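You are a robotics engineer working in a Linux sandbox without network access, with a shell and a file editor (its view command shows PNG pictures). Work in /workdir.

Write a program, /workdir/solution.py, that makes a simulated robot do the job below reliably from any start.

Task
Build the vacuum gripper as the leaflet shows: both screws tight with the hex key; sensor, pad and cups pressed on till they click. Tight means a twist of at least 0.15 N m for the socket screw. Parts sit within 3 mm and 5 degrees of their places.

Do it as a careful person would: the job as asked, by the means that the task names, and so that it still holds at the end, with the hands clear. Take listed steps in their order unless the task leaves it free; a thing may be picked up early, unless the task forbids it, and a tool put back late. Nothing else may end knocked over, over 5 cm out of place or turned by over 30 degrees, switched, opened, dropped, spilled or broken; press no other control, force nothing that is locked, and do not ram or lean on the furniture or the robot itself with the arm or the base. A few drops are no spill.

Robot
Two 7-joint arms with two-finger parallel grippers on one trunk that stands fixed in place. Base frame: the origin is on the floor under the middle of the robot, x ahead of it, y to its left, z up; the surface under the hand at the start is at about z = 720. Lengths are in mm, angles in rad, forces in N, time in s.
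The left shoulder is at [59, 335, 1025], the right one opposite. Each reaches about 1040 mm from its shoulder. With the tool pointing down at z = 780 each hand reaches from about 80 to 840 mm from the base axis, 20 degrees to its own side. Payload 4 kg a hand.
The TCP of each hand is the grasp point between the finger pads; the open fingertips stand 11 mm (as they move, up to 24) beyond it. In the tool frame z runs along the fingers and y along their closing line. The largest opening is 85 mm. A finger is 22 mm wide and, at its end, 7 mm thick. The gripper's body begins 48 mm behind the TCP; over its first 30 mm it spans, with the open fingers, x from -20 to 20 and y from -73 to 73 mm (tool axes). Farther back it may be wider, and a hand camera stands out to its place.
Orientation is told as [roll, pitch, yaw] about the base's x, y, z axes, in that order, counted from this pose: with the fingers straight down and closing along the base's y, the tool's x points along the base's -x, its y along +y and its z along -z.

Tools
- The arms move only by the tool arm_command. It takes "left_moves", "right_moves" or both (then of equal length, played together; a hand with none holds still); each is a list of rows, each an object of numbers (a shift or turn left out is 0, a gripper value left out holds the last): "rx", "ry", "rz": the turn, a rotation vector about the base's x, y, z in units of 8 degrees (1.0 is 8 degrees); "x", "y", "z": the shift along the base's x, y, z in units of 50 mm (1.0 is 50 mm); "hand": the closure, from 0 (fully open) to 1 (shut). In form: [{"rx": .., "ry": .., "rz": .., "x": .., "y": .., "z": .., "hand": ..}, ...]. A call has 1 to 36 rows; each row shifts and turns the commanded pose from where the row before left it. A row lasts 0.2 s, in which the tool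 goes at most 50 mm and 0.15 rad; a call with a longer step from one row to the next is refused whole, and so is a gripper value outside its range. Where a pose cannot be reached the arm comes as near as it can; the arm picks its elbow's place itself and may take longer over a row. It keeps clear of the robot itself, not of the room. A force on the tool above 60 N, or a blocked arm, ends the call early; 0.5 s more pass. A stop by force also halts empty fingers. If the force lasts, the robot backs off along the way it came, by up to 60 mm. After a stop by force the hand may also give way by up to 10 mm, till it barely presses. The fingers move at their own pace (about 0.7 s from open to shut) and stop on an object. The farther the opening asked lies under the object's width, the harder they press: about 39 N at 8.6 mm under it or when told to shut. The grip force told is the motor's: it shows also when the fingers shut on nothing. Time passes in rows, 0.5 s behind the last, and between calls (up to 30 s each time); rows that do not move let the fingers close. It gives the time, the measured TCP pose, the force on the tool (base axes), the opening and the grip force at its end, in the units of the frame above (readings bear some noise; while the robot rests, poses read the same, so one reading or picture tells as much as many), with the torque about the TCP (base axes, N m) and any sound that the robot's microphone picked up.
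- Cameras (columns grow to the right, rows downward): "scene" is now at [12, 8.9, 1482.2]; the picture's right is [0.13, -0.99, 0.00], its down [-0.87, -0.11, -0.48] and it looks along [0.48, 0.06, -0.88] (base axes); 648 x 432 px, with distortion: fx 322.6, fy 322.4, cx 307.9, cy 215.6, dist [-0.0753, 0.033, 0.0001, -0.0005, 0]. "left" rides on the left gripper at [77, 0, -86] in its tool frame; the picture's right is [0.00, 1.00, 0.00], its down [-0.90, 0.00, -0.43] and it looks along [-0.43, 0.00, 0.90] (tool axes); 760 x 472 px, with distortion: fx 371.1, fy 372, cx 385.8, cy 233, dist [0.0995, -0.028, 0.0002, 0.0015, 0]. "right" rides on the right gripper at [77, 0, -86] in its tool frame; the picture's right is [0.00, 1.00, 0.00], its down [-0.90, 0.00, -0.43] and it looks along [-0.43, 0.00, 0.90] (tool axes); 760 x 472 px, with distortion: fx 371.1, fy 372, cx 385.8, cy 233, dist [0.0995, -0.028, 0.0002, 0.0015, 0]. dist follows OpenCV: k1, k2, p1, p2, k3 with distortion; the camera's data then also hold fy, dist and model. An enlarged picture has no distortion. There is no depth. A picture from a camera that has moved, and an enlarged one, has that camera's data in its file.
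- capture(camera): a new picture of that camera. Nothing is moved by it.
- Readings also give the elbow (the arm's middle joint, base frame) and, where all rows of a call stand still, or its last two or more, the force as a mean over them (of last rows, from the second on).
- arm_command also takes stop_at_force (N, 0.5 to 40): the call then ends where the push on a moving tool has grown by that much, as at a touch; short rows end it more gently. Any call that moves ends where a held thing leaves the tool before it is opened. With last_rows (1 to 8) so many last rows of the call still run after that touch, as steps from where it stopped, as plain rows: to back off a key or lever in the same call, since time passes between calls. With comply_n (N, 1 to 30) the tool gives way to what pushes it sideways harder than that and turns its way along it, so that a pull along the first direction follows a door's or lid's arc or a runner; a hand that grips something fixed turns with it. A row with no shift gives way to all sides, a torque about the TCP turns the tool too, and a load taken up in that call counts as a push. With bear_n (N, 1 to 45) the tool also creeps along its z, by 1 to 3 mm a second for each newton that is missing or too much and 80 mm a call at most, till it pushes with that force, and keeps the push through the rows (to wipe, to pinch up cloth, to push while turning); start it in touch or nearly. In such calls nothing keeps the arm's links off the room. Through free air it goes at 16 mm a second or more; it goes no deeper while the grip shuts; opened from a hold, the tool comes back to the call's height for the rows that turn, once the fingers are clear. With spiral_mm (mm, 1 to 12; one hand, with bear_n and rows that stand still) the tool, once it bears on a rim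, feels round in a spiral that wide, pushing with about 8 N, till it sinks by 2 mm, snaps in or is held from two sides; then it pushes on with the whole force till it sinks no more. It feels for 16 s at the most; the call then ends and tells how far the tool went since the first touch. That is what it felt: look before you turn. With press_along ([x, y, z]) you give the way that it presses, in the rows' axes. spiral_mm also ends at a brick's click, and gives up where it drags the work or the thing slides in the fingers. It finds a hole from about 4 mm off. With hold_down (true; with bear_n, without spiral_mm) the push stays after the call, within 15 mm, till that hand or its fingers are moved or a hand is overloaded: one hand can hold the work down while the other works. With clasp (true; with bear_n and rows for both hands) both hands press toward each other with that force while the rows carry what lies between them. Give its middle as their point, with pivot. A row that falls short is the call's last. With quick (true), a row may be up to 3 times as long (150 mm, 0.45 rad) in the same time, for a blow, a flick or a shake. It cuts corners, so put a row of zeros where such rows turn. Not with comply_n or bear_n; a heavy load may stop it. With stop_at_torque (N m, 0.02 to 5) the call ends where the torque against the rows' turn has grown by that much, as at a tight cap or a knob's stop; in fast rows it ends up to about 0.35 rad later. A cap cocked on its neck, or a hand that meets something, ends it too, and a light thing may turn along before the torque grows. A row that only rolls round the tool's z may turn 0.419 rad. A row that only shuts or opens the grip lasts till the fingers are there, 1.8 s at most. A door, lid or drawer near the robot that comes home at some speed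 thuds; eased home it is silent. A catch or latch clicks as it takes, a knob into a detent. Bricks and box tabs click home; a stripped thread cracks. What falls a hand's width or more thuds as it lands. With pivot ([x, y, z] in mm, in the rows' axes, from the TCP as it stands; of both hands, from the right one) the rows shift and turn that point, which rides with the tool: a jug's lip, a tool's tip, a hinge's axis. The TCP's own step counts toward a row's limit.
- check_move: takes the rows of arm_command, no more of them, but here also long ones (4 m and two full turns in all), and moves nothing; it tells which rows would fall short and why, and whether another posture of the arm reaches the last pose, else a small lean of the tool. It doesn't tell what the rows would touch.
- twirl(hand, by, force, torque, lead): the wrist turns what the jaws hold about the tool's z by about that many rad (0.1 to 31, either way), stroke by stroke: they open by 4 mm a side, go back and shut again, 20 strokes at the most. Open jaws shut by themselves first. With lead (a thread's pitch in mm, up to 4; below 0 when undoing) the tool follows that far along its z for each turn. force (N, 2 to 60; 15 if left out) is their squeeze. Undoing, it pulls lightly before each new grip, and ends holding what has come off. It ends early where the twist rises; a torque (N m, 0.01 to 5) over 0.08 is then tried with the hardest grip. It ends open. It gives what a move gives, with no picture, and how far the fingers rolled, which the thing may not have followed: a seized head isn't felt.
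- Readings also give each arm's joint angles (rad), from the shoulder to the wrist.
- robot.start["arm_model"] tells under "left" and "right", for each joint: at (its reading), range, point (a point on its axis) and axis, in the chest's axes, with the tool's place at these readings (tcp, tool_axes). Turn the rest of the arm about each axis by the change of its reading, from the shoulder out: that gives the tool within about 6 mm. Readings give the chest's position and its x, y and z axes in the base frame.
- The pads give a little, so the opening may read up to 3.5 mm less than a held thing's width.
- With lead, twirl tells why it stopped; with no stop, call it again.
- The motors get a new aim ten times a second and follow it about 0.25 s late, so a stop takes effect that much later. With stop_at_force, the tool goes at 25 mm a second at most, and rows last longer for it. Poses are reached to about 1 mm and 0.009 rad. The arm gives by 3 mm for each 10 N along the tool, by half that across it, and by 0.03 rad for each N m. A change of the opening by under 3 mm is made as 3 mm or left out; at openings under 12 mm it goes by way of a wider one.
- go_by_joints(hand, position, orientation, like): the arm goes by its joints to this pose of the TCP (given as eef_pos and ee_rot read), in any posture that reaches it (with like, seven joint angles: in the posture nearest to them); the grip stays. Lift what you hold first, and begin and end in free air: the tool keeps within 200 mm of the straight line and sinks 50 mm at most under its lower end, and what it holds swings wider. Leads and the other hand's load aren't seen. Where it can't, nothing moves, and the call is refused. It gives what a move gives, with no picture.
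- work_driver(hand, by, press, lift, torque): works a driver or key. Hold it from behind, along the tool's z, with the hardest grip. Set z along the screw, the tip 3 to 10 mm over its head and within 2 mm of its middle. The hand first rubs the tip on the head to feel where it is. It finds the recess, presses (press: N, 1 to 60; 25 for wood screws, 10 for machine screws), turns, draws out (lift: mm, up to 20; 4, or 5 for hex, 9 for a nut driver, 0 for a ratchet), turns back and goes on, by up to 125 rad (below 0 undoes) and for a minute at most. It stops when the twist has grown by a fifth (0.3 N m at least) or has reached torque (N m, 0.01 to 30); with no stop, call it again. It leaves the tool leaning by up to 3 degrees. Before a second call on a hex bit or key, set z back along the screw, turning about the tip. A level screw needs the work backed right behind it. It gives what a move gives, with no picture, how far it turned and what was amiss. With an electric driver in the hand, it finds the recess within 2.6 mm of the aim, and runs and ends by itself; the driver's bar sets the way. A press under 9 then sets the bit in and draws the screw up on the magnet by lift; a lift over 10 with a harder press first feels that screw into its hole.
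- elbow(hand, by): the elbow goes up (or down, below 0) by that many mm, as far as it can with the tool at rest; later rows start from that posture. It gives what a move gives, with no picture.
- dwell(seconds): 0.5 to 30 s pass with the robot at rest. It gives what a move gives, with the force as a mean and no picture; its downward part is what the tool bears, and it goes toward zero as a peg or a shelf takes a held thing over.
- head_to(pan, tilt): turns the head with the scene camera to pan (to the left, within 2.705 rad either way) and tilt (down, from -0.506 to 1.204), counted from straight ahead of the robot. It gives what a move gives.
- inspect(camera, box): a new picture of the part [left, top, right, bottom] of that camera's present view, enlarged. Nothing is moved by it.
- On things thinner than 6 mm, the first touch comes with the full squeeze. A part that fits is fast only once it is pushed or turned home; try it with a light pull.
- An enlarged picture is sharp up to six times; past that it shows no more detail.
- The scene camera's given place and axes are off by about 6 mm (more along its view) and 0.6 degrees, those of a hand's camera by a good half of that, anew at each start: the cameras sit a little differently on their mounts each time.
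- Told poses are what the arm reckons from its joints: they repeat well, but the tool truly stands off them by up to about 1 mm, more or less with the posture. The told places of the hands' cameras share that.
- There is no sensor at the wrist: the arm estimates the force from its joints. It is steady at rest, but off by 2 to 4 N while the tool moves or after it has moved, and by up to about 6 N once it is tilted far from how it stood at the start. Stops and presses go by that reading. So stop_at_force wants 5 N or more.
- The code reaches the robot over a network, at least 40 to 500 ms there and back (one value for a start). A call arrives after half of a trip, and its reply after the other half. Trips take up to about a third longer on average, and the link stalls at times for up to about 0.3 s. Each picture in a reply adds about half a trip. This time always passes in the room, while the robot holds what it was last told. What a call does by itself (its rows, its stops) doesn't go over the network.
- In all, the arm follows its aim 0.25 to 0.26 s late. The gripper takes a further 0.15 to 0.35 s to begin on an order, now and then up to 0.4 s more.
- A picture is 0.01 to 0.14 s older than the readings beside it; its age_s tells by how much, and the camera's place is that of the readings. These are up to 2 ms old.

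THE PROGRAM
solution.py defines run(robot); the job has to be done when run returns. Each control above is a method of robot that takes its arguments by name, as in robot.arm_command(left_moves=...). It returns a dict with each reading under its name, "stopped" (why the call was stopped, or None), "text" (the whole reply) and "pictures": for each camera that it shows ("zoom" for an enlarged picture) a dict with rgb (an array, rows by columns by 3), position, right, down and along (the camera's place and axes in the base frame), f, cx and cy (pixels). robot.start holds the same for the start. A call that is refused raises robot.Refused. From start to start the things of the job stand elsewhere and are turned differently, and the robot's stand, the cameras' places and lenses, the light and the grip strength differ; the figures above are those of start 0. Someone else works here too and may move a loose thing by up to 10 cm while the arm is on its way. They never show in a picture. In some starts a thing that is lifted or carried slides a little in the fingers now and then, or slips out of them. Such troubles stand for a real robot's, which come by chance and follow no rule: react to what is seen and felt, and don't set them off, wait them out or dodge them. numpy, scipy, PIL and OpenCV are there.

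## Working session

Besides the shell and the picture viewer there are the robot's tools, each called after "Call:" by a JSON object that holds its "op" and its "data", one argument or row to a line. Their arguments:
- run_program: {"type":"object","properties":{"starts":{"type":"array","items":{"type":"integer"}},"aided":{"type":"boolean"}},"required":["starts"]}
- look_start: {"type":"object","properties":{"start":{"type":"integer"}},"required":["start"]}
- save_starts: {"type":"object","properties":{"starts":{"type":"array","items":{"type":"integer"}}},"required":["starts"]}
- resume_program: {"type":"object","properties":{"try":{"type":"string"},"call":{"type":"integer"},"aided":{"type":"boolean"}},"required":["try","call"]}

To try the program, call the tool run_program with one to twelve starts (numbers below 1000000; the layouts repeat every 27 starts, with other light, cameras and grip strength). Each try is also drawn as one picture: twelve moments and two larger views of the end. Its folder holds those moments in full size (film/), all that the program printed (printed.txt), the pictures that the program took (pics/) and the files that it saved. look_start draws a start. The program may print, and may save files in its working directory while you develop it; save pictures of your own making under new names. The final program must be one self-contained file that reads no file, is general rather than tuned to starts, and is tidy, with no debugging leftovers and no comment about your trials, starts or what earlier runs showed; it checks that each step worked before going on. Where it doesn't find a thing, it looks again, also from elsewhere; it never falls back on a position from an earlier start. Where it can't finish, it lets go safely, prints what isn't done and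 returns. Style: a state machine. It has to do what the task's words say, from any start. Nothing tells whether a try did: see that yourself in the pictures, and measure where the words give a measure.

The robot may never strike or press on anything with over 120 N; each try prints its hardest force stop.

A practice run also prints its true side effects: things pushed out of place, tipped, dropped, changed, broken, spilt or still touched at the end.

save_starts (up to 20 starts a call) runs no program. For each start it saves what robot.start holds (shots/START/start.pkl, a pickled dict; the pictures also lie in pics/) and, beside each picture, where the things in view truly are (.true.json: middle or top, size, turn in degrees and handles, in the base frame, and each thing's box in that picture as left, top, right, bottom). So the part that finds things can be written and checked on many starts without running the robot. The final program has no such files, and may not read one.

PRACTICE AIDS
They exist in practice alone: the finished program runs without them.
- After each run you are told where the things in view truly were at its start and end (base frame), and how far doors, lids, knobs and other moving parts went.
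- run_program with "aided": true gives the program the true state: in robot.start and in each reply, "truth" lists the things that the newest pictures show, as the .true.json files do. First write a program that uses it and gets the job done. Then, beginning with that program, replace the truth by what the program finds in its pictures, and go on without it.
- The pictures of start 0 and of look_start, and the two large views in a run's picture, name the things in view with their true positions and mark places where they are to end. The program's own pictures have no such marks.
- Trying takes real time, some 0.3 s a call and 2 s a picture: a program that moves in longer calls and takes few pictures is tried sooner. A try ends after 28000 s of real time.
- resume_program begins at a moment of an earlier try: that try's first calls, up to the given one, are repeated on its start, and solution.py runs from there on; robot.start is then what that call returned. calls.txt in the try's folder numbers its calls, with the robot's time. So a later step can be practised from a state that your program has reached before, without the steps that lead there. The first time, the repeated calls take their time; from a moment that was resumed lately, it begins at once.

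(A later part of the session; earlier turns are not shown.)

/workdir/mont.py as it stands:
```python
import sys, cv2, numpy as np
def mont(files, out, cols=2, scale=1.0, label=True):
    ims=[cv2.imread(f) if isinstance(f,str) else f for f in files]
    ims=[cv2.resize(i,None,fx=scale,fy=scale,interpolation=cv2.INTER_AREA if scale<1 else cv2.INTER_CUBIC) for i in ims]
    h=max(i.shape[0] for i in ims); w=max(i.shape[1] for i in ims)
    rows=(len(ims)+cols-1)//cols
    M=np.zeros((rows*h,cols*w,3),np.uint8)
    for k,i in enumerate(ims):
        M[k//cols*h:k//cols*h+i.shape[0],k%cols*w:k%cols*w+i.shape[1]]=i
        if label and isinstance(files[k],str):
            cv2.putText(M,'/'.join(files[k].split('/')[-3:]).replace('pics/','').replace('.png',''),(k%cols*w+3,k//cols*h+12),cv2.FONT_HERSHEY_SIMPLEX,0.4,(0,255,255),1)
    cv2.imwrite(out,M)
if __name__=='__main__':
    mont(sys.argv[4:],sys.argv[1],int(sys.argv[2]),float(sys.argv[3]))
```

Call:
{"op": "run_program", "data": {
  "starts": [405000,422015,439028,456039,473050,490061,507073,524084,541096,558108,575121,592133]
}}

```text
start 405000: the program ran to its end; ended at 2425 s after 1362 calls; force stops 0; side effects: none; picture: runs/031_start405000/film.png
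truly, at the start (base frame, mm): flange gasket middle [588.0, -221.0, 736.0], turned -91.0 degrees; gripper plate middle [477.0, -8.0, 741.0], turned 65.0 degrees; stem spring middle [499.0, 257.0, 728.0], turned 112.0 degrees; guide collar middle [550.0, 173.0, 731.0], turned 105.0 degrees; stem spring middle [665.0, 169.0, 734.0], turned 101.0 degrees; guide collar middle [702.0, -39.0, 729.0], turned -108.0 degrees; stem spring middle [480.0, 126.0, 728.0], turned -118.0 degrees; guide collar middle [767.0, 6.0, 725.0], turned -18.0 degrees; stem spring middle [750.0, -45.0, 728.0], turned -100.0 degrees; guide collar middle [596.0, 125.0, 731.0], turned 41.0 degrees; lifting pad middle [665.0, 230.0, 739.0], turned -60.0 degrees; cell sensor middle [568.0, 306.0, 728.0], turned 64.0 degrees; socket screw middle [667.0, -264.0, 731.0], turned 57.0 degrees; socket screw middle [579.0, -388.0, 725.0], turned 104.0 degrees; suction cup middle [761.0, -107.0, 729.0], turned 57.0 degrees; suction cup middle [679.0, 324.0, 729.0], turned 121.0 degrees
truly, at the end (base frame, mm): flange gasket middle [645.0, -29.0, 767.0], turned -90.0 degrees; gripper plate middle [645.0, -32.0, 790.0], turned -90.0 degrees; stem spring middle [595.0, -81.0, 785.0], turned 74.0 degrees; guide collar middle [595.0, 20.0, 798.0], turned 88.0 degrees; stem spring middle [694.0, -80.0, 785.0], turned 105.0 degrees; guide collar middle [595.0, -81.0, 798.0], turned -14.0 degrees; stem spring middle [595.0, 19.0, 785.0], turned -121.0 degrees; stem spring middle [694.0, 19.0, 785.0], turned -76.0 degrees; guide collar middle [695.0, -81.0, 798.0], turned 63.0 degrees; lifting pad middle [645.0, -31.0, 803.0], turned -80.0 degrees; cell sensor middle [645.0, -84.0, 782.0], turned 88.0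 degrees; socket screw middle [624.0, -30.0, 770.0], turned -154.0 degrees; suction cup middle [694.0, 20.0, 813.0], turned 66.0 degrees; suction cup middle [695.0, -80.0, 813.0], turned 63.0 degrees; suction cup middle [594.0, 19.0, 813.0], turned 109.0 degrees; suction cup middle [595.0, -81.0, 813.0], turned 48.0 degrees
lay_down: the fingers have closed further on the part
insert: the screw does not go into its place
pick: the fingers have closed further on the part
tighten: the fingers have closed further on the part
pick: the fingers have closed further on the part
The gripper is built.

start 422015: the program ran to its end; ended at 2121 s after 1033 calls; force stops 0; side effects: none; picture: runs/031_start422015/film.png
truly, at the start (base frame, mm): flange gasket middle [517.0, -126.0, 736.0], turned -92.0 degrees; gripper plate middle [645.0, -43.0, 752.0], turned -121.0 degrees; stem spring middle [533.0, 145.0, 728.0], turned 9.0 degrees; guide collar middle [448.0, -7.0, 725.0], turned -122.0 degrees; stem spring middle [476.0, 416.0, 728.0], turned -63.0 degrees; guide collar middle [668.0, 411.0, 725.0], turned -109.0 degrees; guide collar middle [325.0, 183.0, 725.0], turned 147.0 degrees; stem spring middle [631.0, 300.0, 734.0], turned 81.0 degrees; guide collar middle [627.0, 463.0, 725.0], turned 112.0 degrees; lifting pad middle [546.0, 253.0, 739.0], turned 96.0 degrees; cell sensor middle [752.0, 309.0, 728.0], turned 123.0 degrees; socket screw middle [666.0, -290.0, 725.0], turned 138.0 degrees; socket screw middle [430.0, -146.0, 725.0], turned -57.0 degrees; suction cup middle [460.0, 312.0, 729.0], turned -101.0 degrees; suction cup middle [654.0, 158.0, 729.0], turned -169.0 degrees; suction cup middle [450.0, 123.0, 729.0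], turned 162.0 degrees
truly, at the end (base frame, mm): flange gasket middle [595.0, 70.0, 767.0], turned -90.0 degrees; gripper plate middle [595.0, 68.0, 790.0], turned -90.0 degrees; stem spring middle [645.0, 19.0, 785.0], turned 19.0 degrees; guide collar middle [645.0, 119.0, 798.0], turned -93.0 degrees; stem spring middle [546.0, 120.0, 785.0], turned -99.0 degrees; guide collar middle [546.0, 120.0, 798.0], turned -138.0 degrees; stem spring middle [545.0, 21.0, 785.0], turned 96.0 degrees; stem spring middle [646.0, 120.0, 785.0], turned 101.0 degrees; guide collar middle [545.0, 20.0, 798.0], turned 46.0 degrees; lifting pad middle [595.0, 70.0, 803.0], turned 80.0 degrees; cell sensor middle [595.0, 17.0, 782.0], turned -115.0 degrees; suction cup middle [546.0, 120.0, 813.0], turned 152.0 degrees; suction cup middle [545.0, 20.0, 813.0], turned -5.0 degrees; suction cup middle [646.0, 119.0, 813.0], turned 159.0 degrees; suction cup middle [645.0, 19.0, 813.0], turned -35.0 degrees; t-handle hex key middle [574.0, -350.0, 777.0], turned 0.0 degrees
pick: the fingers did not get the spring
insert: the fingers have closed further on the part
insert: the fingers have closed further on the part
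The gripper is built.

start 439028: the program ran to its end; ended at 1852 s after 1001 calls; force stops 0; side effects: none; picture: runs/031_start439028/film.png
truly, at the start (base frame, mm): flange gasket middle [525.0, -230.0, 736.0], turned -90.0 degrees; gripper plate middle [616.0, -146.0, 746.0], turned -169.0 degrees; stem spring middle [452.0, 225.0, 728.0], turned -57.0 degrees; guide collar middle [707.0, 23.0, 725.0], turned 120.0 degrees; stem spring middle [524.0, 338.0, 728.0], turned -52.0 degrees; guide collar middle [359.0, 71.0, 725.0], turned -31.0 degrees; stem spring middle [513.0, -81.0, 728.0], turned 0.0 degrees; guide collar middle [670.0, 254.0, 731.0], turned 108.0 degrees; stem spring middle [406.0, -160.0, 728.0], turned 64.0 degrees; guide collar middle [431.0, -41.0, 725.0], turned 177.0 degrees; lifting pad middle [496.0, -19.0, 733.0], turned 76.0 degrees; cell sensor middle [498.0, 56.0, 728.0], turned 71.0 degrees; socket screw middle [662.0, -303.0, 729.0], turned -55.0 degrees; socket screw middle [512.0, -299.0, 729.0], turned -135.0 degrees; suction cup middle [664.0, 103.0, 735.0], turned 103.0 degrees; suction cup middle [526.0, 120.0, 735.0], turned 161.0 degrees
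truly, at the end (base frame, mm): flange gasket middle [595.0, -31.0, 767.0], turned -89.0 degrees; gripper plate middle [595.0, -33.0, 790.0], turned -89.0 degrees; stem spring middle [545.0, 19.0, 785.0], turned -59.0 degrees; guide collar middle [645.0, 20.0, 798.0], turned 92.0 degrees; stem spring middle [546.0, -81.0, 785.0], turned -108.0 degrees; guide collar middle [544.0, 19.0, 798.0], turned -45.0 degrees; stem spring middle [644.0, 21.0, 785.0], turned -27.0 degrees; guide collar middle [546.0, -81.0, 798.0], turned 97.0 degrees; guide collar middle [645.0, -80.0, 798.0], turned 170.0 degrees; lifting pad middle [595.0, -31.0, 803.0], turned 77.0 degrees; cell sensor middle [596.0, -84.0, 782.0], turned 96.0 degrees; socket screw middle [616.0, -30.0, 770.0], turned 0.0 degrees; socket screw middle [574.0, -30.0, 770.0], turned -147.0 degrees; suction cup middle [644.0, 20.0, 813.0], turned 101.0 degrees; suction cup middle [645.0, -80.0, 813.0], turned 128.0 degrees; suction cup middle [544.0, 19.0, 813.0], turned -97.0 degrees
check: the screw at (21, 0) does not sit right
The gripper is built.

start 456039: the program ran to its end; ended at 2455 s after 1242 calls; force stops 0; side effects: none; picture: runs/031_start456039/film.png
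truly, at the start (base frame, mm): flange gasket middle [572.0, -228.0, 736.0], turned -95.0 degrees; gripper plate middle [700.0, -145.0, 748.0], turned 179.0 degrees; stem spring middle [694.0, 18.0, 736.0], turned 105.0 degrees; guide collar middle [565.0, -19.0, 725.0], turned -7.0 degrees; stem spring middle [535.0, 32.0, 728.0], turned 128.0 degrees; guide collar middle [558.0, -127.0, 725.0], turned 83.0 degrees; stem spring middle [450.0, 325.0, 728.0], turned 89.0 degrees; guide collar middle [746.0, 86.0, 731.0], turned 112.0 degrees; stem spring middle [706.0, 181.0, 734.0], turned 29.0 degrees; guide collar middle [642.0, 185.0, 731.0], turned 141.0 degrees; lifting pad middle [641.0, 360.0, 733.0], turned -65.0 degrees; cell sensor middle [637.0, 121.0, 734.0], turned -21.0 degrees; socket screw middle [608.0, -191.0, 731.0], turned -109.0 degrees; socket screw middle [567.0, -379.0, 725.0], turned -109.0 degrees; suction cup middle [596.0, -66.0, 737.0], turned -103.0 degrees; suction cup middle [810.0, 252.0, 729.0], turned -80.0 degrees
truly, at the end (base frame, mm): flange gasket middle [645.0, -30.0, 767.0], turned -90.0 degrees; gripper plate middle [645.0, -32.0, 790.0], turned -90.0 degrees; stem spring middle [695.0, -80.0, 785.0], turned 40.0 degrees; guide collar middle [695.0, -80.0, 798.0], turned 12.0 degrees; stem spring middle [695.0, 20.0, 785.0], turned 119.0 degrees; guide collar middle [594.0, 19.0, 798.0], turned 130.0 degrees; stem spring middle [596.0, -81.0, 785.0], turned 46.0 degrees; guide collar middle [695.0, 20.0, 798.0], turned 84.0 degrees; stem spring middle [595.0, 19.0, 785.0], turned 8.0 degrees; guide collar middle [595.0, -81.0, 798.0], turned 109.0 degrees; lifting pad middle [645.0, -30.0, 803.0], turned -151.0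 degrees; cell sensor middle [645.0, -83.0, 782.0], turned 96.0 degrees; socket screw middle [666.0, -30.0, 770.0], turned 137.0 degrees; suction cup middle [695.0, -80.0, 813.0], turned -159.0 degrees; suction cup middle [595.0, -81.0, 813.0], turned -109.0 degrees; suction cup middle [695.0, 20.0, 813.0], turned -6.0 degrees
lay_down: the fingers have closed further on the part
tighten: the screw at (-21, 0) does not get tight
insert: the fingers have closed further on the part
pick: the spring is not seen where it was
The gripper is built.

start 473050: the program ran to its end; ended at 4723 s after 2848 calls; force stops 0; side effects: none; picture: runs/031_start473050/film.png
truly, at the start (base frame, mm): flange gasket middle [525.0, -180.0, 736.0], turned -90.0 degrees; gripper plate middle [646.0, -264.0, 746.0], turned -86.0 degrees; stem spring middle [734.0, 298.0, 728.0], turned -80.0 degrees; guide collar middle [549.0, 282.0, 731.0], turned 15.0 degrees; stem spring middle [823.0, 211.0, 728.0], turned 39.0 degrees; guide collar middle [696.0, 110.0, 725.0], turned 118.0 degrees; stem spring middle [521.0, -57.0, 728.0], turned 11.0 degrees; guide collar middle [497.0, 1.0, 725.0], turned 166.0 degrees; stem spring middle [583.0, -135.0, 734.0], turned -65.0 degrees; guide collar middle [489.0, 81.0, 725.0], turned -7.0 degrees; lifting pad middle [659.0, 430.0, 733.0], turned 1.0 degrees; cell sensor middle [693.0, 43.0, 728.0], turned 69.0 degrees; socket screw middle [587.0, -32.0, 733.0], turned 135.0 degrees; socket screw middle [497.0, -244.0, 731.0], turned -129.0 degrees; suction cup middle [433.0, 251.0, 729.0], turned -10.0 degrees; suction cup middle [505.0, 28.0, 729.0], turned 62.0 degrees
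truly, at the end (base frame, mm): flange gasket middle [595.0, 20.0, 767.0], turned -90.0 degrees; gripper plate middle [595.0, 18.0, 790.0], turned -91.0 degrees; stem spring middle [545.0, 71.0, 785.0], turned -102.0 degrees; guide collar middle [545.0, 70.0, 798.0], turned 64.0 degrees; stem spring middle [545.0, -30.0, 785.0], turned -131.0 degrees; guide collar middle [544.0, -29.0, 798.0], turned 12.0 degrees; stem spring middle [645.0, 70.0, 785.0], turned -39.0 degrees; guide collar middle [645.0, -30.0, 798.0], turned 167.0 degrees; stem spring middle [645.0, -30.0, 785.0], turned -42.0 degrees; guide collar middle [645.0, 69.0, 798.0], turned 106.0 degrees; lifting pad middle [595.0, 20.0, 803.0], turned -42.0 degrees; cell sensor middle [594.0, -33.0, 782.0], turned -45.0 degrees; socket screw middle [616.0, 20.0, 770.0], turned 146.0 degrees; socket screw middle [574.0, 20.0, 770.0], turned 27.0 degrees; suction cup middle [644.0, -30.0, 813.0], turned -39.0 degrees; suction cup middle [544.0, -29.0, 813.0], turned 73.0 degrees
calibrate: the stand is not recognised by the left camera
check: the screw at (-21, 0) does not sit right
insert: the sensor has slid in the fingers
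pick: the spring is not seen where it was
pick: the spring is not seen where it was
pick: the spring is not seen where it was
insert: the spring does not go into its place
insert: the collar does not go into its place
pick: something is in the way of the fingers at the collar
pick: something is in the way of the fingers at the collar
insert: the collar does not go into its place
insert: the collar does not go into its place
insert: the collar does not go into its place
insert: the collar does not go into its place
pick: the fingers did not get the collar
insert: the collar does not go into its place
insert: the cup does not go into its place
insert: the cup does not go into its place
pick: the cup is not seen where it was
insert: the cup does not go into its place
insert: the cup does not go into its place
The gripper is built.

start 490061: the program ran to its end; ended at 2259 s after 1204 calls; force stops 0; side effects: none; picture: runs/031_start490061/film.png
truly, at the start (base frame, mm): flange gasket middle [630.0, -275.0, 736.0], turned -104.0 degrees; gripper plate middle [515.0, -88.0, 745.0], turned -54.0 degrees; stem spring middle [825.0, 275.0, 728.0], turned 86.0 degrees; guide collar middle [443.0, 253.0, 725.0], turned 5.0 degrees; stem spring middle [712.0, 176.0, 734.0], turned 13.0 degrees; guide collar middle [733.0, -38.0, 725.0], turned -113.0 degrees; stem spring middle [782.0, -4.0, 728.0], turned 9.0 degrees; guide collar middle [719.0, 307.0, 725.0], turned -149.0 degrees; stem spring middle [476.0, 37.0, 728.0], turned 88.0 degrees; guide collar middle [495.0, 79.0, 725.0], turned 64.0 degrees; lifting pad middle [640.0, 111.0, 739.0], turned 5.0 degrees; cell sensor middle [743.0, -142.0, 728.0], turned -137.0 degrees; socket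 screw middle [720.0, -263.0, 736.0], turned 89.0 degrees; socket screw middle [710.0, -430.0, 725.0], turned -1.0 degrees; suction cup middle [404.0, 65.0, 729.0], turned -112.0 degrees; suction cup middle [634.0, 23.0, 729.0], turned -102.0 degrees
truly, at the end (base frame, mm): flange gasket middle [645.0, -80.0, 767.0], turned -90.0 degrees; gripper plate middle [645.0, -82.0, 790.0], turned -90.0 degrees; stem spring middle [595.0, -130.0, 785.0], turned 60.0 degrees; guide collar middle [596.0, -30.0, 798.0], turned -14.0 degrees; stem spring middle [596.0, -30.0, 785.0], turned -11.0 degrees; guide collar middle [695.0, -30.0, 798.0], turned -78.0 degrees; stem spring middle [696.0, -30.0, 785.0], turned -27.0 degrees; guide collar middle [595.0, -130.0, 798.0], turned 177.0 degrees; stem spring middle [695.0, -130.0, 785.0], turned 73.0 degrees; guide collar middle [695.0, -130.0, 798.0], turned 31.0 degrees; lifting pad middle [645.0, -80.0, 803.0], turned -18.0 degrees; cell sensor middle [645.0, -133.0, 782.0], turned 89.0 degrees; socket screw middle [624.0, -80.0, 770.0], turned 126.0 degrees; suction cup middle [595.0, -130.0, 813.0], turned 6.0 degrees; suction cup middle [695.0, -30.0, 813.0], turned -114.0 degrees; suction cup middle [595.0, -30.0, 813.0], turned -119.0 degrees
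tighten: the key has slid in the fingers
pick: the pad is not seen where it was
pick: the fingers have closed further on the part
The gripper is built.

start 507073: the program ran to its end; ended at 1946 s after 1048 calls; force stops 0; side effects: none; picture: runs/031_start507073/film.png
truly, at the start (base frame, mm): flange gasket middle [521.0, -174.0, 736.0], turned -85.0 degrees; gripper plate middle [642.0, -186.0, 755.0], turned -88.0 degrees; stem spring middle [827.0, 297.0, 728.0], turned -169.0 degrees; guide collar middle [537.0, 256.0, 731.0], turned 17.0 degrees; stem spring middle [520.0, 117.0, 727.0], turned -10.0 degrees; guide collar middle [715.0, -54.0, 725.0], turned 7.0 degrees; stem spring middle [608.0, 187.0, 734.0], turned 136.0 degrees; guide collar middle [627.0, 146.0, 731.0], turned -97.0 degrees; stem spring middle [444.0, 185.0, 728.0], turned 10.0 degrees; guide collar middle [719.0, 201.0, 725.0], turned 68.0 degrees; lifting pad middle [506.0, -3.0, 733.0], turned 28.0 degrees; cell sensor middle [571.0, 122.0, 728.0], turned -13.0 degrees; socket screw middle [671.0, -309.0, 725.0], turned 142.0 degrees; socket screw middle [607.0, -47.0, 729.0], turned -120.0 degrees; suction cup middle [700.0, -2.0, 729.0], turned 106.0 degrees; suction cup middle [717.0, 101.0, 729.0], turned 125.0 degrees
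truly, at the end (base frame, mm): flange gasket middle [595.0, 20.0, 767.0], turned -90.0 degrees; gripper plate middle [595.0, 17.0, 790.0], turned -90.0 degrees; stem spring middle [545.0, 69.0, 785.0], turned 141.0 degrees; guide collar middle [545.0, 69.0, 798.0], turned -6.0 degrees; stem spring middle [544.0, -31.0, 785.0], turned -17.0 degrees; guide collar middle [645.0, -30.0, 798.0], turned -5.0 degrees; stem spring middle [645.0, 69.0, 785.0], turned 100.0 degrees; guide collar middle [645.0, 70.0, 798.0], turned -76.0 degrees; stem spring middle [645.0, -31.0, 785.0], turned 11.0 degrees; guide collar middle [545.0, -31.0, 798.0], turned 40.0 degrees; lifting pad middle [595.0, 19.0, 803.0], turned 37.0 degrees; cell sensor middle [595.0, -34.0, 782.0], turned -77.0 degrees; socket screw middle [574.0, 20.0, 770.0], turned 166.0 degrees; socket screw middle [616.0, 20.0, 770.0], turned 96.0 degrees; suction cup middle [645.0, -30.0, 813.0], turned 89.0 degrees; suction cup middle [544.0, 69.0, 813.0], turned 106.0 degrees
pick: the fingers did not get the screw
The gripper is built.

start 524084: the program ran to its end; ended at 2445 s after 1317 calls; force stops 0; side effects: none; picture: runs/031_start524084/film.png
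truly, at the start (base frame, mm): flange gasket middle [656.0, -227.0, 736.0], turned -78.0 degrees; gripper plate middle [482.0, -80.0, 745.0], turned -108.0 degrees; stem spring middle [479.0, 342.0, 728.0], turned -132.0 degrees; guide collar middle [386.0, 211.0, 725.0], turned -121.0 degrees; stem spring middle [546.0, 177.0, 734.0], turned -28.0 degrees; guide collar middle [724.0, 93.0, 725.0], turned 177.0 degrees; stem spring middle [683.0, 1.0, 728.0], turned 44.0 degrees; guide collar middle [680.0, -48.0, 725.0], turned -67.0 degrees; stem spring middle [575.0, 332.0, 728.0], turned -74.0 degrees; guide collar middle [790.0, 163.0, 725.0], turned -16.0 degrees; lifting pad middle [565.0, 58.0, 733.0], turned -178.0 degrees; cell sensor middle [476.0, 165.0, 730.0], turned 161.0 degrees; socket screw middle [699.0, -356.0, 725.0], turned -31.0 degrees; socket screw middle [480.0, -219.0, 728.0], turned -30.0 degrees; suction cup middle [723.0, -19.0, 729.0], turned 172.0 degrees; suction cup middle [411.0, 77.0, 729.0], turned -81.0 degrees
truly, at the end (base frame, mm): flange gasket middle [595.0, -30.0, 767.0], turned -90.0 degrees; gripper plate middle [595.0, -32.0, 790.0], turned -90.0 degrees; stem spring middle [545.0, -81.0, 785.0], turned -177.0 degrees; guide collar middle [545.0, 20.0, 798.0], turned -150.0 degrees; stem spring middle [644.0, -81.0, 785.0], turned -56.0 degrees; guide collar middle [644.0, -80.0, 798.0], turned 171.0 degrees; stem spring middle [645.0, 20.0, 785.0], turned 41.0 degrees; guide collar middle [644.0, 20.0, 798.0], turned -53.0 degrees; stem spring middle [544.0, 19.0, 785.0], turned -100.0 degrees; guide collar middle [545.0, -80.0, 798.0], turned -129.0 degrees; lifting pad middle [595.0, -30.0, 803.0], turned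 150.0 degrees; cell sensor middle [595.0, -83.0, 782.0], turned 89.0 degrees; socket screw middle [574.0, -30.0, 770.0], turned 77.0 degrees; suction cup middle [645.0, -80.0, 813.0], turned 179.0 degrees; suction cup middle [544.0, 20.0, 813.0], turned -88.0 degrees; suction cup middle [644.0, 20.0, 813.0], turned 70.0 degrees
tighten: the screw at (21, 0) does not get tight
tighten: the right arm did not get to its goal (stopped in row 3 (right hand): the arm was blocked; the commanded pose is now the measured one)
The gripper is built.

start 541096: the program ran to its end; ended at 3069 s after 1339 calls; force stops 0; side effects: none; picture: runs/031_start541096/film.png
truly, at the start (base frame, mm): flange gasket middle [575.0, -280.0, 736.0], turned -90.0 degrees; gripper plate middle [673.0, -198.0, 746.0], turned 4.0 degrees; stem spring middle [420.0, 69.0, 728.0], turned -149.0 degrees; guide collar middle [441.0, 2.0, 725.0], turned -164.0 degrees; stem spring middle [566.0, 252.0, 728.0], turned -14.0 degrees; guide collar middle [476.0, 110.0, 725.0], turned 82.0 degrees; stem spring middle [550.0, -175.0, 728.0], turned -79.0 degrees; guide collar middle [751.0, 21.0, 725.0], turned 41.0 degrees; lifting pad middle [744.0, -84.0, 733.0], turned 112.0 degrees; cell sensor middle [654.0, 192.0, 734.0], turned 37.0 degrees; socket screw middle [560.0, -498.0, 725.0], turned -15.0 degrees; socket screw middle [696.0, -313.0, 734.0], turned -32.0 degrees; suction cup middle [475.0, 187.0, 729.0], turned 62.0 degrees; suction cup middle [717.0, 117.0, 735.0], turned -92.0 degrees; suction cup middle [557.0, -131.0, 729.0], turned 144.0 degrees; suction cup middle [499.0, -10.0, 729.0], turned 180.0 degrees
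truly, at the end (base frame, mm): flange gasket middle [645.0, -80.0, 767.0], turned -90.0 degrees; gripper plate middle [645.0, -81.0, 790.0], turned -90.0 degrees; stem spring middle [595.0, -29.0, 785.0], turned 173.0 degrees; guide collar middle [695.0, -129.0, 798.0], turned 177.0 degrees; stem spring middle [595.0, -129.0, 785.0], turned 31.0 degrees; guide collar middle [595.0, -129.0, 798.0], turned 55.0 degrees; guide collar middle [595.0, -29.0, 798.0], turned 68.0 degrees; stem spring middle [695.0, -130.0, 785.0], turned -84.0 degrees; guide collar middle [695.0, -29.0, 798.0], turned 51.0 degrees; lifting pad middle [645.0, -80.0, 803.0], turned 135.0 degrees; cell sensor middle [645.0, -133.0, 782.0], turned 90.0 degrees; socket screw middle [624.0, -80.0, 770.0], turned -158.0 degrees; suction cup middle [595.0, -129.0, 813.0], turned 32.0 degrees; suction cup middle [695.0, -30.0, 813.0], turned -45.0 degrees; suction cup middle [695.0, -130.0, 813.0], turned 157.0 degrees; suction cup middle [595.0, -29.0, 813.0], turned 171.0 degrees
lay_down: the fingers have closed further on the part
tighten: the key has slid in the fingers
tighten: the key is no longer in the fingers
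return_key: the fingers have closed further on the part
The gripper is built.

start 558108: the program ran to its end; ended at 2446 s after 1251 calls; force stops 0; side effects: none; picture: runs/031_start558108/film.png
truly, at the start (base frame, mm): flange gasket middle [566.0, -236.0, 733.0], turned -88.0 degrees; gripper plate middle [687.0, -335.0, 745.0], turned 171.0 degrees; stem spring middle [419.0, -70.0, 728.0], turned -38.0 degrees; guide collar middle [458.0, 201.0, 725.0], turned -166.0 degrees; stem spring middle [682.0, 31.0, 728.0], turned -91.0 degrees; guide collar middle [483.0, 74.0, 725.0], turned 69.0 degrees; stem spring middle [593.0, 63.0, 728.0], turned 50.0 degrees; guide collar middle [717.0, 330.0, 725.0], turned 154.0 degrees; stem spring middle [701.0, 167.0, 734.0], turned 60.0 degrees; guide collar middle [392.0, -25.0, 725.0], turned 26.0 degrees; lifting pad middle [451.0, 311.0, 733.0], turned -3.0 degrees; cell sensor middle [646.0, 347.0, 728.0], turned -36.0 degrees; socket screw middle [561.0, -159.0, 729.0], turned 122.0 degrees; socket screw middle [683.0, -230.0, 731.0], turned -83.0 degrees; suction cup middle [507.0, -17.0, 729.0], turned 44.0 degrees; suction cup middle [589.0, 330.0, 729.0], turned -114.0 degrees
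truly, at the end (base frame, mm): flange gasket middle [595.0, -30.0, 767.0], turned -90.0 degrees; gripper plate middle [595.0, -33.0, 790.0], turned -90.0 degrees; stem spring middle [545.0, 19.0, 785.0], turned -6.0 degrees; guide collar middle [545.0, 19.0, 798.0], turned 175.0 degrees; stem spring middle [644.0, 20.0, 785.0], turned -133.0 degrees; guide collar middle [645.0, 19.0, 798.0], turned 46.0 degrees; stem spring middle [645.0, -80.0, 785.0], turned -20.0 degrees; guide collar middle [545.0, -81.0, 798.0], turned 103.0 degrees; stem spring middle [545.0, -80.0, 785.0], turned -13.0 degrees; lifting pad middle [595.0, -31.0, 803.0], turned 20.0 degrees; cell sensor middle [595.0, -84.0, 782.0], turned 110.0 degrees; socket screw middle [616.0, -30.0, 770.0], turned -159.0 degrees; socket screw middle [574.0, -30.0, 770.0], turned 57.0 degrees; suction cup middle [645.0, 19.0, 813.0], turned 30.0 degrees; suction cup middle [545.0, -81.0, 813.0], turned -153.0 degrees; suction cup middle [645.0, -81.0, 813.0], turned -105.0 degrees
fetch_key: the fingers have closed further on the part
tighten: the screw at (-21, 0) does not get tight
pick: the fingers have closed further on the part
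pick: the fingers have closed further on the part
The gripper is built.

start 575121: the program ran to its end; ended at 2226 s after 993 calls; force stops 0; side effects: none; picture: runs/031_start575121/film.png
truly, at the start (base frame, mm): flange gasket middle [567.0, -329.0, 736.0], turned -87.0 degrees; gripper plate middle [689.0, -403.0, 750.0], turned 108.0 degrees; stem spring middle [600.0, 16.0, 734.0], turned 54.0 degrees; guide collar middle [752.0, 124.0, 731.0], turned 72.0 degrees; guide collar middle [747.0, -201.0, 725.0], turned -157.0 degrees; stem spring middle [649.0, 92.0, 734.0], turned -80.0 degrees; guide collar middle [693.0, 82.0, 731.0], turned 164.0 degrees; stem spring middle [689.0, 238.0, 728.0], turned -76.0 degrees; guide collar middle [432.0, 57.0, 725.0], turned 85.0 degrees; lifting pad middle [576.0, -173.0, 733.0], turned -48.0 degrees; cell sensor middle [516.0, 167.0, 728.0], turned 82.0 degrees; socket screw middle [586.0, -393.0, 731.0], turned -34.0 degrees; socket screw middle [559.0, -519.0, 725.0], turned -35.0 degrees; suction cup middle [712.0, -136.0, 729.0], turned -112.0 degrees; suction cup middle [462.0, -90.0, 729.0], turned 36.0 degrees; suction cup middle [745.0, 184.0, 735.0], turned 73.0 degrees
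truly, at the end (base frame, mm): flange gasket middle [645.0, -130.0, 767.0], turned -90.0 degrees; gripper plate middle [645.0, -132.0, 790.0], turned -90.0 degrees; stem spring middle [695.0, -180.0, 785.0], turned 72.0 degrees; guide collar middle [595.0, -181.0, 798.0], turned 54.0 degrees; guide collar middle [695.0, -80.0, 798.0], turned -80.0 degrees; stem spring middle [595.0, -80.0, 785.0], turned -48.0 degrees; guide collar middle [695.0, -181.0, 798.0], turned 152.0 degrees; stem spring middle [595.0, -181.0, 785.0], turned -120.0 degrees; guide collar middle [595.0, -80.0, 798.0], turned 65.0 degrees; lifting pad middle [645.0, -130.0, 803.0], turned -29.0 degrees; cell sensor middle [645.0, -183.0, 782.0], turned 94.0 degrees; socket screw middle [624.0, -130.0, 770.0], turned 166.0 degrees; suction cup middle [595.0, -81.0, 813.0], turned -93.0 degrees; suction cup middle [695.0, -80.0, 813.0], turned 27.0 degrees; suction cup middle [595.0, -181.0, 813.0], turned 35.0 degrees; suction cup middle [695.0, -180.0, 813.0], turned -27.0 degrees
The gripper is built.

start 592133: the program ran to its end; ended at 2056 s after 1137 calls; force stops 0; side effects: none; picture: runs/031_start592133/film.png
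truly, at the start (base frame, mm): flange gasket middle [575.0, -130.0, 736.0], turned -90.0 degrees; gripper plate middle [689.0, -64.0, 749.0], turned 18.0 degrees; stem spring middle [768.0, 268.0, 728.0], turned 157.0 degrees; guide collar middle [705.0, 120.0, 729.0], turned -90.0 degrees; stem spring middle [502.0, 270.0, 728.0], turned 122.0 degrees; guide collar middle [581.0, -23.0, 725.0], turned 62.0 degrees; stem spring middle [769.0, 89.0, 728.0], turned -25.0 degrees; guide collar middle [455.0, 54.0, 725.0], turned -97.0 degrees; guide collar middle [575.0, 276.0, 731.0], turned 43.0 degrees; lifting pad middle [369.0, 146.0, 733.0], turned -51.0 degrees; cell sensor middle [613.0, 144.0, 728.0], turned 124.0 degrees; socket screw middle [577.0, -174.0, 731.0], turned 51.0 degrees; socket screw middle [523.0, -122.0, 725.0], turned -54.0 degrees; suction cup middle [648.0, 144.0, 729.0], turned 47.0 degrees; suction cup middle [613.0, 468.0, 729.0], turned -174.0 degrees; suction cup middle [518.0, 61.0, 729.0], turned -109.0 degrees
truly, at the end (base frame, mm): flange gasket middle [645.0, 70.0, 767.0], turned -90.0 degrees; gripper plate middle [645.0, 69.0, 790.0], turned -90.0 degrees; stem spring middle [695.0, 20.0, 785.0], turned 126.0 degrees; guide collar middle [595.0, 20.0, 798.0], turned -122.0 degrees; stem spring middle [594.0, 120.0, 785.0], turned 82.0 degrees; guide collar middle [695.0, 121.0, 798.0], turned 117.0 degrees; stem spring middle [694.0, 120.0, 785.0], turned -42.0 degrees; guide collar middle [695.0, 21.0, 798.0], turned -93.0 degrees; stem spring middle [595.0, 20.0, 785.0], turned 106.0 degrees; guide collar middle [595.0, 120.0, 798.0], turned -30.0 degrees; lifting pad middle [645.0, 70.0, 803.0], turned -73.0 degrees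; cell sensor middle [645.0, 17.0, 782.0], turned 142.0 degrees; socket screw middle [624.0, 70.0, 770.0], turned -179.0 degrees; suction cup middle [695.0, 121.0, 813.0], turned 113.0 degrees; suction cup middle [595.0, 20.0, 813.0], turned 147.0 degrees; suction cup middle [695.0, 21.0, 813.0], turned -121.0 degrees
insert: the fingers have closed further on the part
insert: the fingers have closed further on the part
The gripper is built.
```

```bash
cd /workdir && cmp solution.py solution_031.py && echo same; cat rp.py; echo ----; cat t41.py; echo ----; cat t37.py; ls runs/031_start473050; cat runs/031_start473050/printed.txt
```

```text
same
"""Offline replay helpers for unaided runs: bench, calibration, views with the hand."""
from t37 import *
import pickle
class Run:
    def __init__(s,run):
        s.run=run; s.L=call_of(run); s.F=dict(s.L)
        d0={c:json.load(open(f'runs/{run}/pics/000_{c}.json')) for c in ('left','right')}
        v=P.View(load(s.L[0][1])); st=P.find_stand(v); lf,_=P.find_leaflet(v,st)
        s.cal={}
        for h,sl in (('right',slice(1,7)),('left',slice(7,13))):
            vs=[P.View(load(f)) for n,f in s.L[sl]]
            tb=P.table_colour(vs); st,err,share=P.calibrate(vs,st); s.cal[h]=(st,err,tb)
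        s.bench=P.Bench(st,lf)
        s.mount=P.Pose((77,0,-86),np.array([[0,1,0],[-np.cos(.445),0,-np.sin(.445)],[-np.sin(.445),0,np.cos(.445)]]).T)
    def view(s,n,h,opening=85,shrink=1):
        d=load(s.F[n]); tool=P.camera_pose(d)@s.mount.inverse(); st,err,tb=s.cal[h]
        return P.View(d,err,[x.moved(tool) for x in P.hand_solids(opening)[:8]],shrink,tb),tool
def get(run):
    f=f'runs/{run}/rp.pkl'
    return Run(run)
----
"""After the last driver call: best measure of each screw head's height; and the last check picture."""
import sys, numpy as np, cv2
from t37 import *
from mont import mont
STANDS={1007:(595,-30),2035:(595,20),3035:(645,-80),4036:(595,20),5036:(595,-30),6037:(645,-80),7038:(595,-30),270021:(645,-130),540000:(645,-30),810005:(595,70),135009:(645,-30),999025:(645,-30)}
ims=[]
for k,(x,y) in STANDS.items():
    run=f'024_start{k}'
    last=max(int(c[0]) for c in calls(run) if c[-1]=='work_driver')
    best=[(0,None)]*2; L=call_of(run)
    for n,f in L:
        if n<last: continue
        d=json.load(open(f[:-4]+'.json')); plate=P.Pose((x,y,720+P.PLATE_LEVEL)); c=plate(P.UP*15)
        if not 130<473/d['f']*np.linalg.norm(c-d['position'])<215: continue
        v=P.View(load(f))
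        if not v.inside(v.project(c),60): continue
        sh=P.Shot(v,c,100)
        g=P.guesses(P.PLATE,[sh],plate(P.PLATE.middle),[np.eye(3)],14,0)[0][1]
        pl,share,_=P.fit(P.PLATE,g,[sh],[3]+P.SPANS,[3,3,3,.02,.02,.02])
        if share<0.3: continue
        sh=P.Shot(v,c,30,screens=[s.moved(pl) for s in P.PLATE.solids])
        for i,seat in enumerate(P.SCREW_SEATS):
            if best[i][0]>0.8: continue
            hs=np.arange(-2,9.1,1)
            sc=[P.fit(P.SCREW,seat.pose(pl)+P.UP*(h-P.SCREW_TRAVEL),[sh],[0.7,0.5],[.3,.3,0,0,0,0])[1] for h in hs]
            best[i]=max(best[i],(round(float(max(sc)),2),float(hs[np.argmax(sc)])),key=lambda b:b[0])
        if min(b[0] for b in best)>0.8: break
    print(k,'(share, head over plate) far/near:',best,flush=True)
    im=cv2.imread(L[-2][1]); im=np.uint8(255*(im/255.)**0.8); cv2.putText(im,str(k),(5,35),0,1.2,(0,255,255),3); ims.append(im)
mont(ims,'v/a.png',4,0.5)
----
"""Heights of the screws after tightening, measured in the pictures of an unaided run."""
import sys, glob, json, os, numpy as np, cv2
import prog as P
def pics(run):
    out=[]
    for f in glob.glob(f'runs/{run}/pics/*_zoom.png'):
        out.append((int(os.path.basename(f).split('_')[0]), f))
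    return sorted(out)
def load(f):
    d=json.load(open(f[:-4]+'.json')); d['rgb']=cv2.imread(f)[...,::-1]; return d
def calls(run):
    return [l.split() for l in open(f'runs/{run}/calls.txt') if l[0].isdigit()]
def call_of(run):
    ins=[int(c[0]) for c in calls(run) if c[-1]=='inspect']
    ps=pics(run); assert len(ins)==len(ps),(len(ins),len(ps))
    return list(zip(ins,[p[1] for p in ps]))
if __name__=='__main__':
    for k in sys.argv[1:]:
        run=f'023_start{k}'
        print(run,[c[0] for c in calls(run) if c[-1]=='work_driver'], len(call_of(run)))
calls.txt
film
film.png
pics
printed.txt
solution.py
calibrate: the stand is not recognised by the left camera
check: the screw at (-21, 0) does not sit right
insert: the sensor has slid in the fingers
pick: the spring is not seen where it was
pick: the spring is not seen where it was
pick: the spring is not seen where it was
insert: the spring does not go into its place
insert: the collar does not go into its place
pick: something is in the way of the fingers at the collar
pick: something is in the way of the fingers at the collar
insert: the collar does not go into its place
insert: the collar does not go into its place
insert: the collar does not go into its place
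insert: the collar does not go into its place
pick: the fingers did not get the collar
insert: the collar does not go into its place
insert: the cup does not go into its place
insert: the cup does not go into its place
pick: the cup is not seen where it was
insert: the cup does not go into its place
insert: the cup does not go into its place
The gripper is built.
```

View /workdir/runs/031_start473050/film.png

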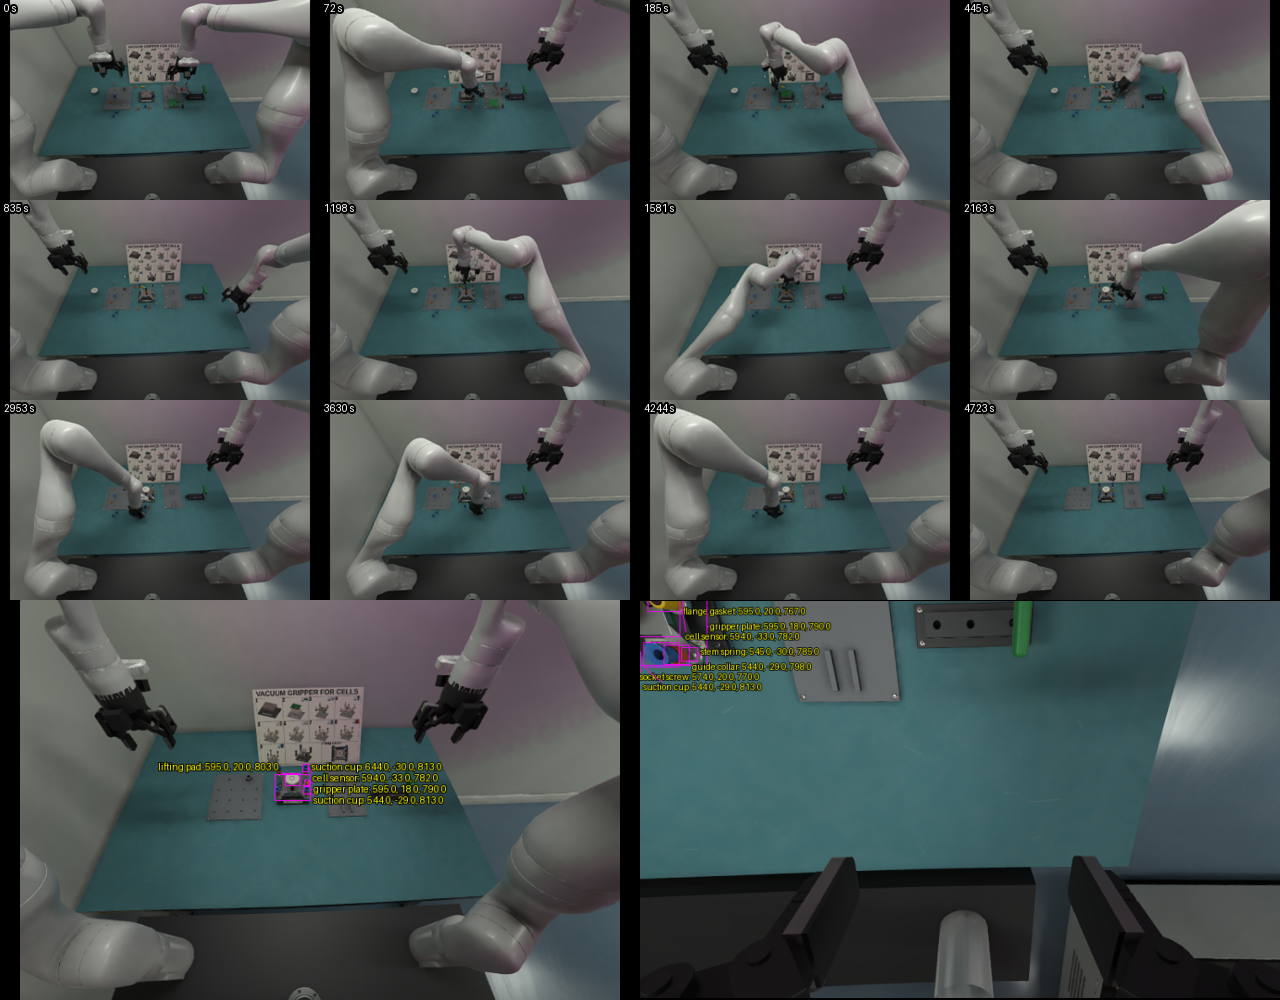

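```bash
cd /workdir && cat src/h_bench.py | sed -n 1,162p
```

```text
# ---------------------------------------------------------------------------------------------
# The bench: what is known to stand where
# ---------------------------------------------------------------------------------------------

TABLE_EDGE = -395.0
TABLE_TOP = box(0, 0, -50, 0, 900, 900)
WALLS = [box(480, 0, 0, 900, 100, 900), box(0, 740, 0, 900, 900, 100), box(0, -760, 0, 900, 900, 100)]


class Thing:
    """A thing that is to be handled.

    sure is false once it may have moved, seat is set once it is mounted, misses counts the failures with it where
    it lies. Of a screw, drives is how often the key has been set on it, and sunk is how far that has turned it in.
    """

    def __init__(self, kind, pose, sure=True):
        self.kind, self.pose, self.sure = kind, pose, sure
        self.seat, self.misses, self.drives, self.sunk = None, 0, 0, 0.0

    @property
    def middle(self):
        return self.pose(self.kind.shape.middle)

    @property
    def solids(self):
        return [s.moved(self.pose) for s in self.kind.shape.solids]


class Bench:
    """The stand with the fixtures that go with it, the leaflet (in the stand's frame) and the things found."""

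    def __init__(self, stand, leaflet):
        self.stand, self.leaflet, self.things = stand, leaflet, []

    def fixed(self, solids):
        return [s.moved(self.stand) for s in solids]

    def sheet(self, margin):
        sheet = LEAFLET.solids[0]
        return self.fixed([Solid(self.leaflet @ sheet.pose, sheet.half + margin)])

    def screens(self, *but):
        """All that may hide something."""
        return (self.fixed(STAND.solids[1:] + [RACK, SOCKET]) + self.sheet(0)
                + [s for thing in self.things if thing not in but for s in thing.solids])

    def floors(self):
        return self.fixed([TABLE_TOP, *BASES])

    def floor_under(self, point):
        at = self.stand.local(point)
        return TABLE + max([2 * b.half[2] for b in BASES if (abs(at - b.pose.p) < b.half)[:2].all()] or [0])

    def hurdles(self, *but, margin=9.0):
        """All that stands up from the floors, with a margin round the leaflet."""
        return self.screens(*but) + self.sheet(margin) + self.fixed(FITTINGS + WALLS)

    def obstacles(self, *but):
        return Obstacles(self.floors() + self.hurdles(*but, margin=0))

    def bare_skin(self, shape, pose):
        """Points on a thing's surface, but for those where it may sit on a peg or in a hole."""
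        points = pose(shape.skin)
        return points[np.linalg.norm(self.stand.local(points)[:, None, :2] - PEGS_AND_HOLES, axis=2).min(1) > 7.6]

    def in_rack(self, key):
        """Whether the key at this pose stands in its hole as it should; it may lean a little there."""
        off = np.linalg.norm(key(17 * UP) - (self.stand @ KEY_HOME)(17 * UP))
        return off < 4.5 and key.tilt < 0.15 and abs(np.sin(key.yaw)) < 0.3

    def bare_spot(self, thing, side, room):
        """A place on this side of the table, not far from its middle, that has so much room if any has."""
        hurdles = Obstacles(self.hurdles(thing) + self.fixed(BASES))
        places = self.stand([(x, side * y, 6) for x in range(-290, -140, 20) for y in range(20, 330, 20)])
        handy = (480, 90 * side)
        return max(places, key=lambda place: hurdles.gap(place[None], room) - 0.1 * np.linalg.norm(place[:2] - handy))

    def of_kind(self, kind):
        return [thing for thing in self.things if thing.kind is kind]

    def alike(self, kind):
        """The known solids that look like a thing of this kind."""
        brasswork = [s.moved(plate.pose) for plate in self.of_kind(KINDS["plate"]) for s in BRASSWORK]
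        return ([s for thing in self.of_kind(kind) for s in thing.solids] + brasswork * (kind.colour is yellow)
                + self.fixed(BOLTS + [STAND_LABEL]) * (kind.colour is wiry))


def find_stand(view):
    """The stand's rough place in a picture of the whole bench, by the pattern that the grey bases make."""
    cell = 3.0
    x, y = np.meshgrid(np.arange(250, 1050, cell), np.arange(-800, 800, cell), indexing="ij")
    redness = sample(view.redness - view.blueness / 2, view.project(np.stack([x, y, 0 * x + TABLE + 4], -1)))
    grey = np.float32(ramp(redness - np.percentile(redness, 25), 0, 0.4))
    u, v = np.meshgrid(np.arange(-180, 181, cell), np.arange(-510, 511, cell), indexing="ij")
    outside = np.min([np.maximum(abs(u - b.pose.p[0]) - b.half[0], abs(v - b.pose.p[1]) - b.half[1]) for b in BASES], 0)
    pattern = np.float32(-np.clip(outside / 3, -1, 1) * (abs(outside) < 18))
    pattern[pattern < 0] *= -pattern[pattern > 0].sum() / pattern[pattern < 0].sum()
    match = cv2.matchTemplate(grey, pattern, cv2.TM_CCORR)
    at = np.unravel_index(match.argmax(), match.shape)
    return Pose((x[at] + 180, y[at] + 510, TABLE))


def find_leaflet(view, stand):
    """The leaflet's pose in the stand's frame, and the share of its border that bears it out."""
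    shot = Shot(view, stand.p, 0)
    lies = yaws(0.02, 0.13, turn([0, np.pi / 6, 0]))
    fits = [fit(LEAFLET, pose, [shot], [9, 6, 4, 3, 2], [10, 10, 0, 0, 0, 0.05])
            for _, pose in guesses(LEAFLET, [shot], stand((240, 35, 134)), lies, 100, 0)[:6]]
    pose, share, _ = max(fits, key=lambda f: f[1])
    return stand.inverse() @ pose, share


def table_colour(views):
    """The table is the least red of what these views show."""
    pixels = np.vstack([v.colours.reshape(-1, 3) for v in views])
    redness = np.concatenate([v.redness[::4, ::4].ravel() for v in views])
    return np.median(pixels[redness < np.percentile(redness, 30)], 0)


def calibrate(views, stand):
    """Fits the stand's pose and the camera's error to views from all sides; gives both and how well they fit."""
    shots = [Shot(view, stand.p, STAND.radius) for view in views]
    seen = [guesses(STAND, [shot], stand(STAND.middle), yaws(0.04, 0.1), 30, 0)[0][1].p for shot in shots]
    error = np.zeros(6)
    pose, share, _ = fit(STAND, Pose(np.median(seen, 0)), shots, [7, 6, 5, 4, 3, 2, 1.5, 1, 0.7, 0.5, 0.5],
                         [10, 10, 0, 0, 0, 0.05], error=error)
    return pose, error, share


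def spots(kind, view, bench, thorough):
    """Places in the view where the kind's colour shows; unless thorough, not on any known thing."""
    scale = view.scale(view.on_level(view.size / 2, TABLE))
    others = [s for thing in bench.things if thorough and thing.kind is not kind for s in thing.solids]
    known = view.cover(bench.screens(), 2.0) & ~view.cover(others, 2.0) | view.cover(view.hand + bench.alike(kind), 2.0)
    mask = np.uint8((kind.colour(view, scale) > 0.5) & ~known)
    disc = cv2.getStructuringElement(cv2.MORPH_ELLIPSE, (int(kind.grain * scale) | 1,) * 2)
    mask = cv2.morphologyEx(cv2.morphologyEx(mask, cv2.MORPH_CLOSE, disc), cv2.MORPH_OPEN, disc)
    _, _, stats, centres = cv2.connectedComponentsWithStats(mask)
    ground, places = bench.obstacles(), []
    for area, centre in zip(stats[1:, 4] / scale ** 2, centres[1:]):
        if kind.patch[0] < area < kind.patch[1]:
            ray = np.array([view.on_level(centre, z) for z in np.arange(TABLE + 110, TABLE - 4, -2)])
            level = ray[ground.hide(ray, view.pose.p).argmax(), 2]
            places.append(view.on_level(centre, level + 3 + min(kind.shape.middle[2], 20 if kind.big else 8)))
    return [place for place in places if bench.stand.local(place)[0] > TABLE_EDGE]


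def sightings(kinds, views, bench, thorough):
    """For each kind: where things of it seem to lie in these views, as (merit, place), the likeliest first."""
    found = {kind: [] for kind in kinds}
    for view in views:
        for kind in kinds:
            for place in spots(kind, view, bench, thorough):
                pose, value = recognise(kind, [view], place, bench, quick=True, thorough=thorough)
                found[kind].append((value, pose(kind.shape.middle) if value > kind.proof else place))
    for seen in found.values():
        seen.sort(key=lambda s: -s[0])
        seen[:] = [s for i, s in enumerate(seen) if all(np.linalg.norm((s[1] - t[1])[:2]) > 11 for t in seen[:i])]
    return found
```

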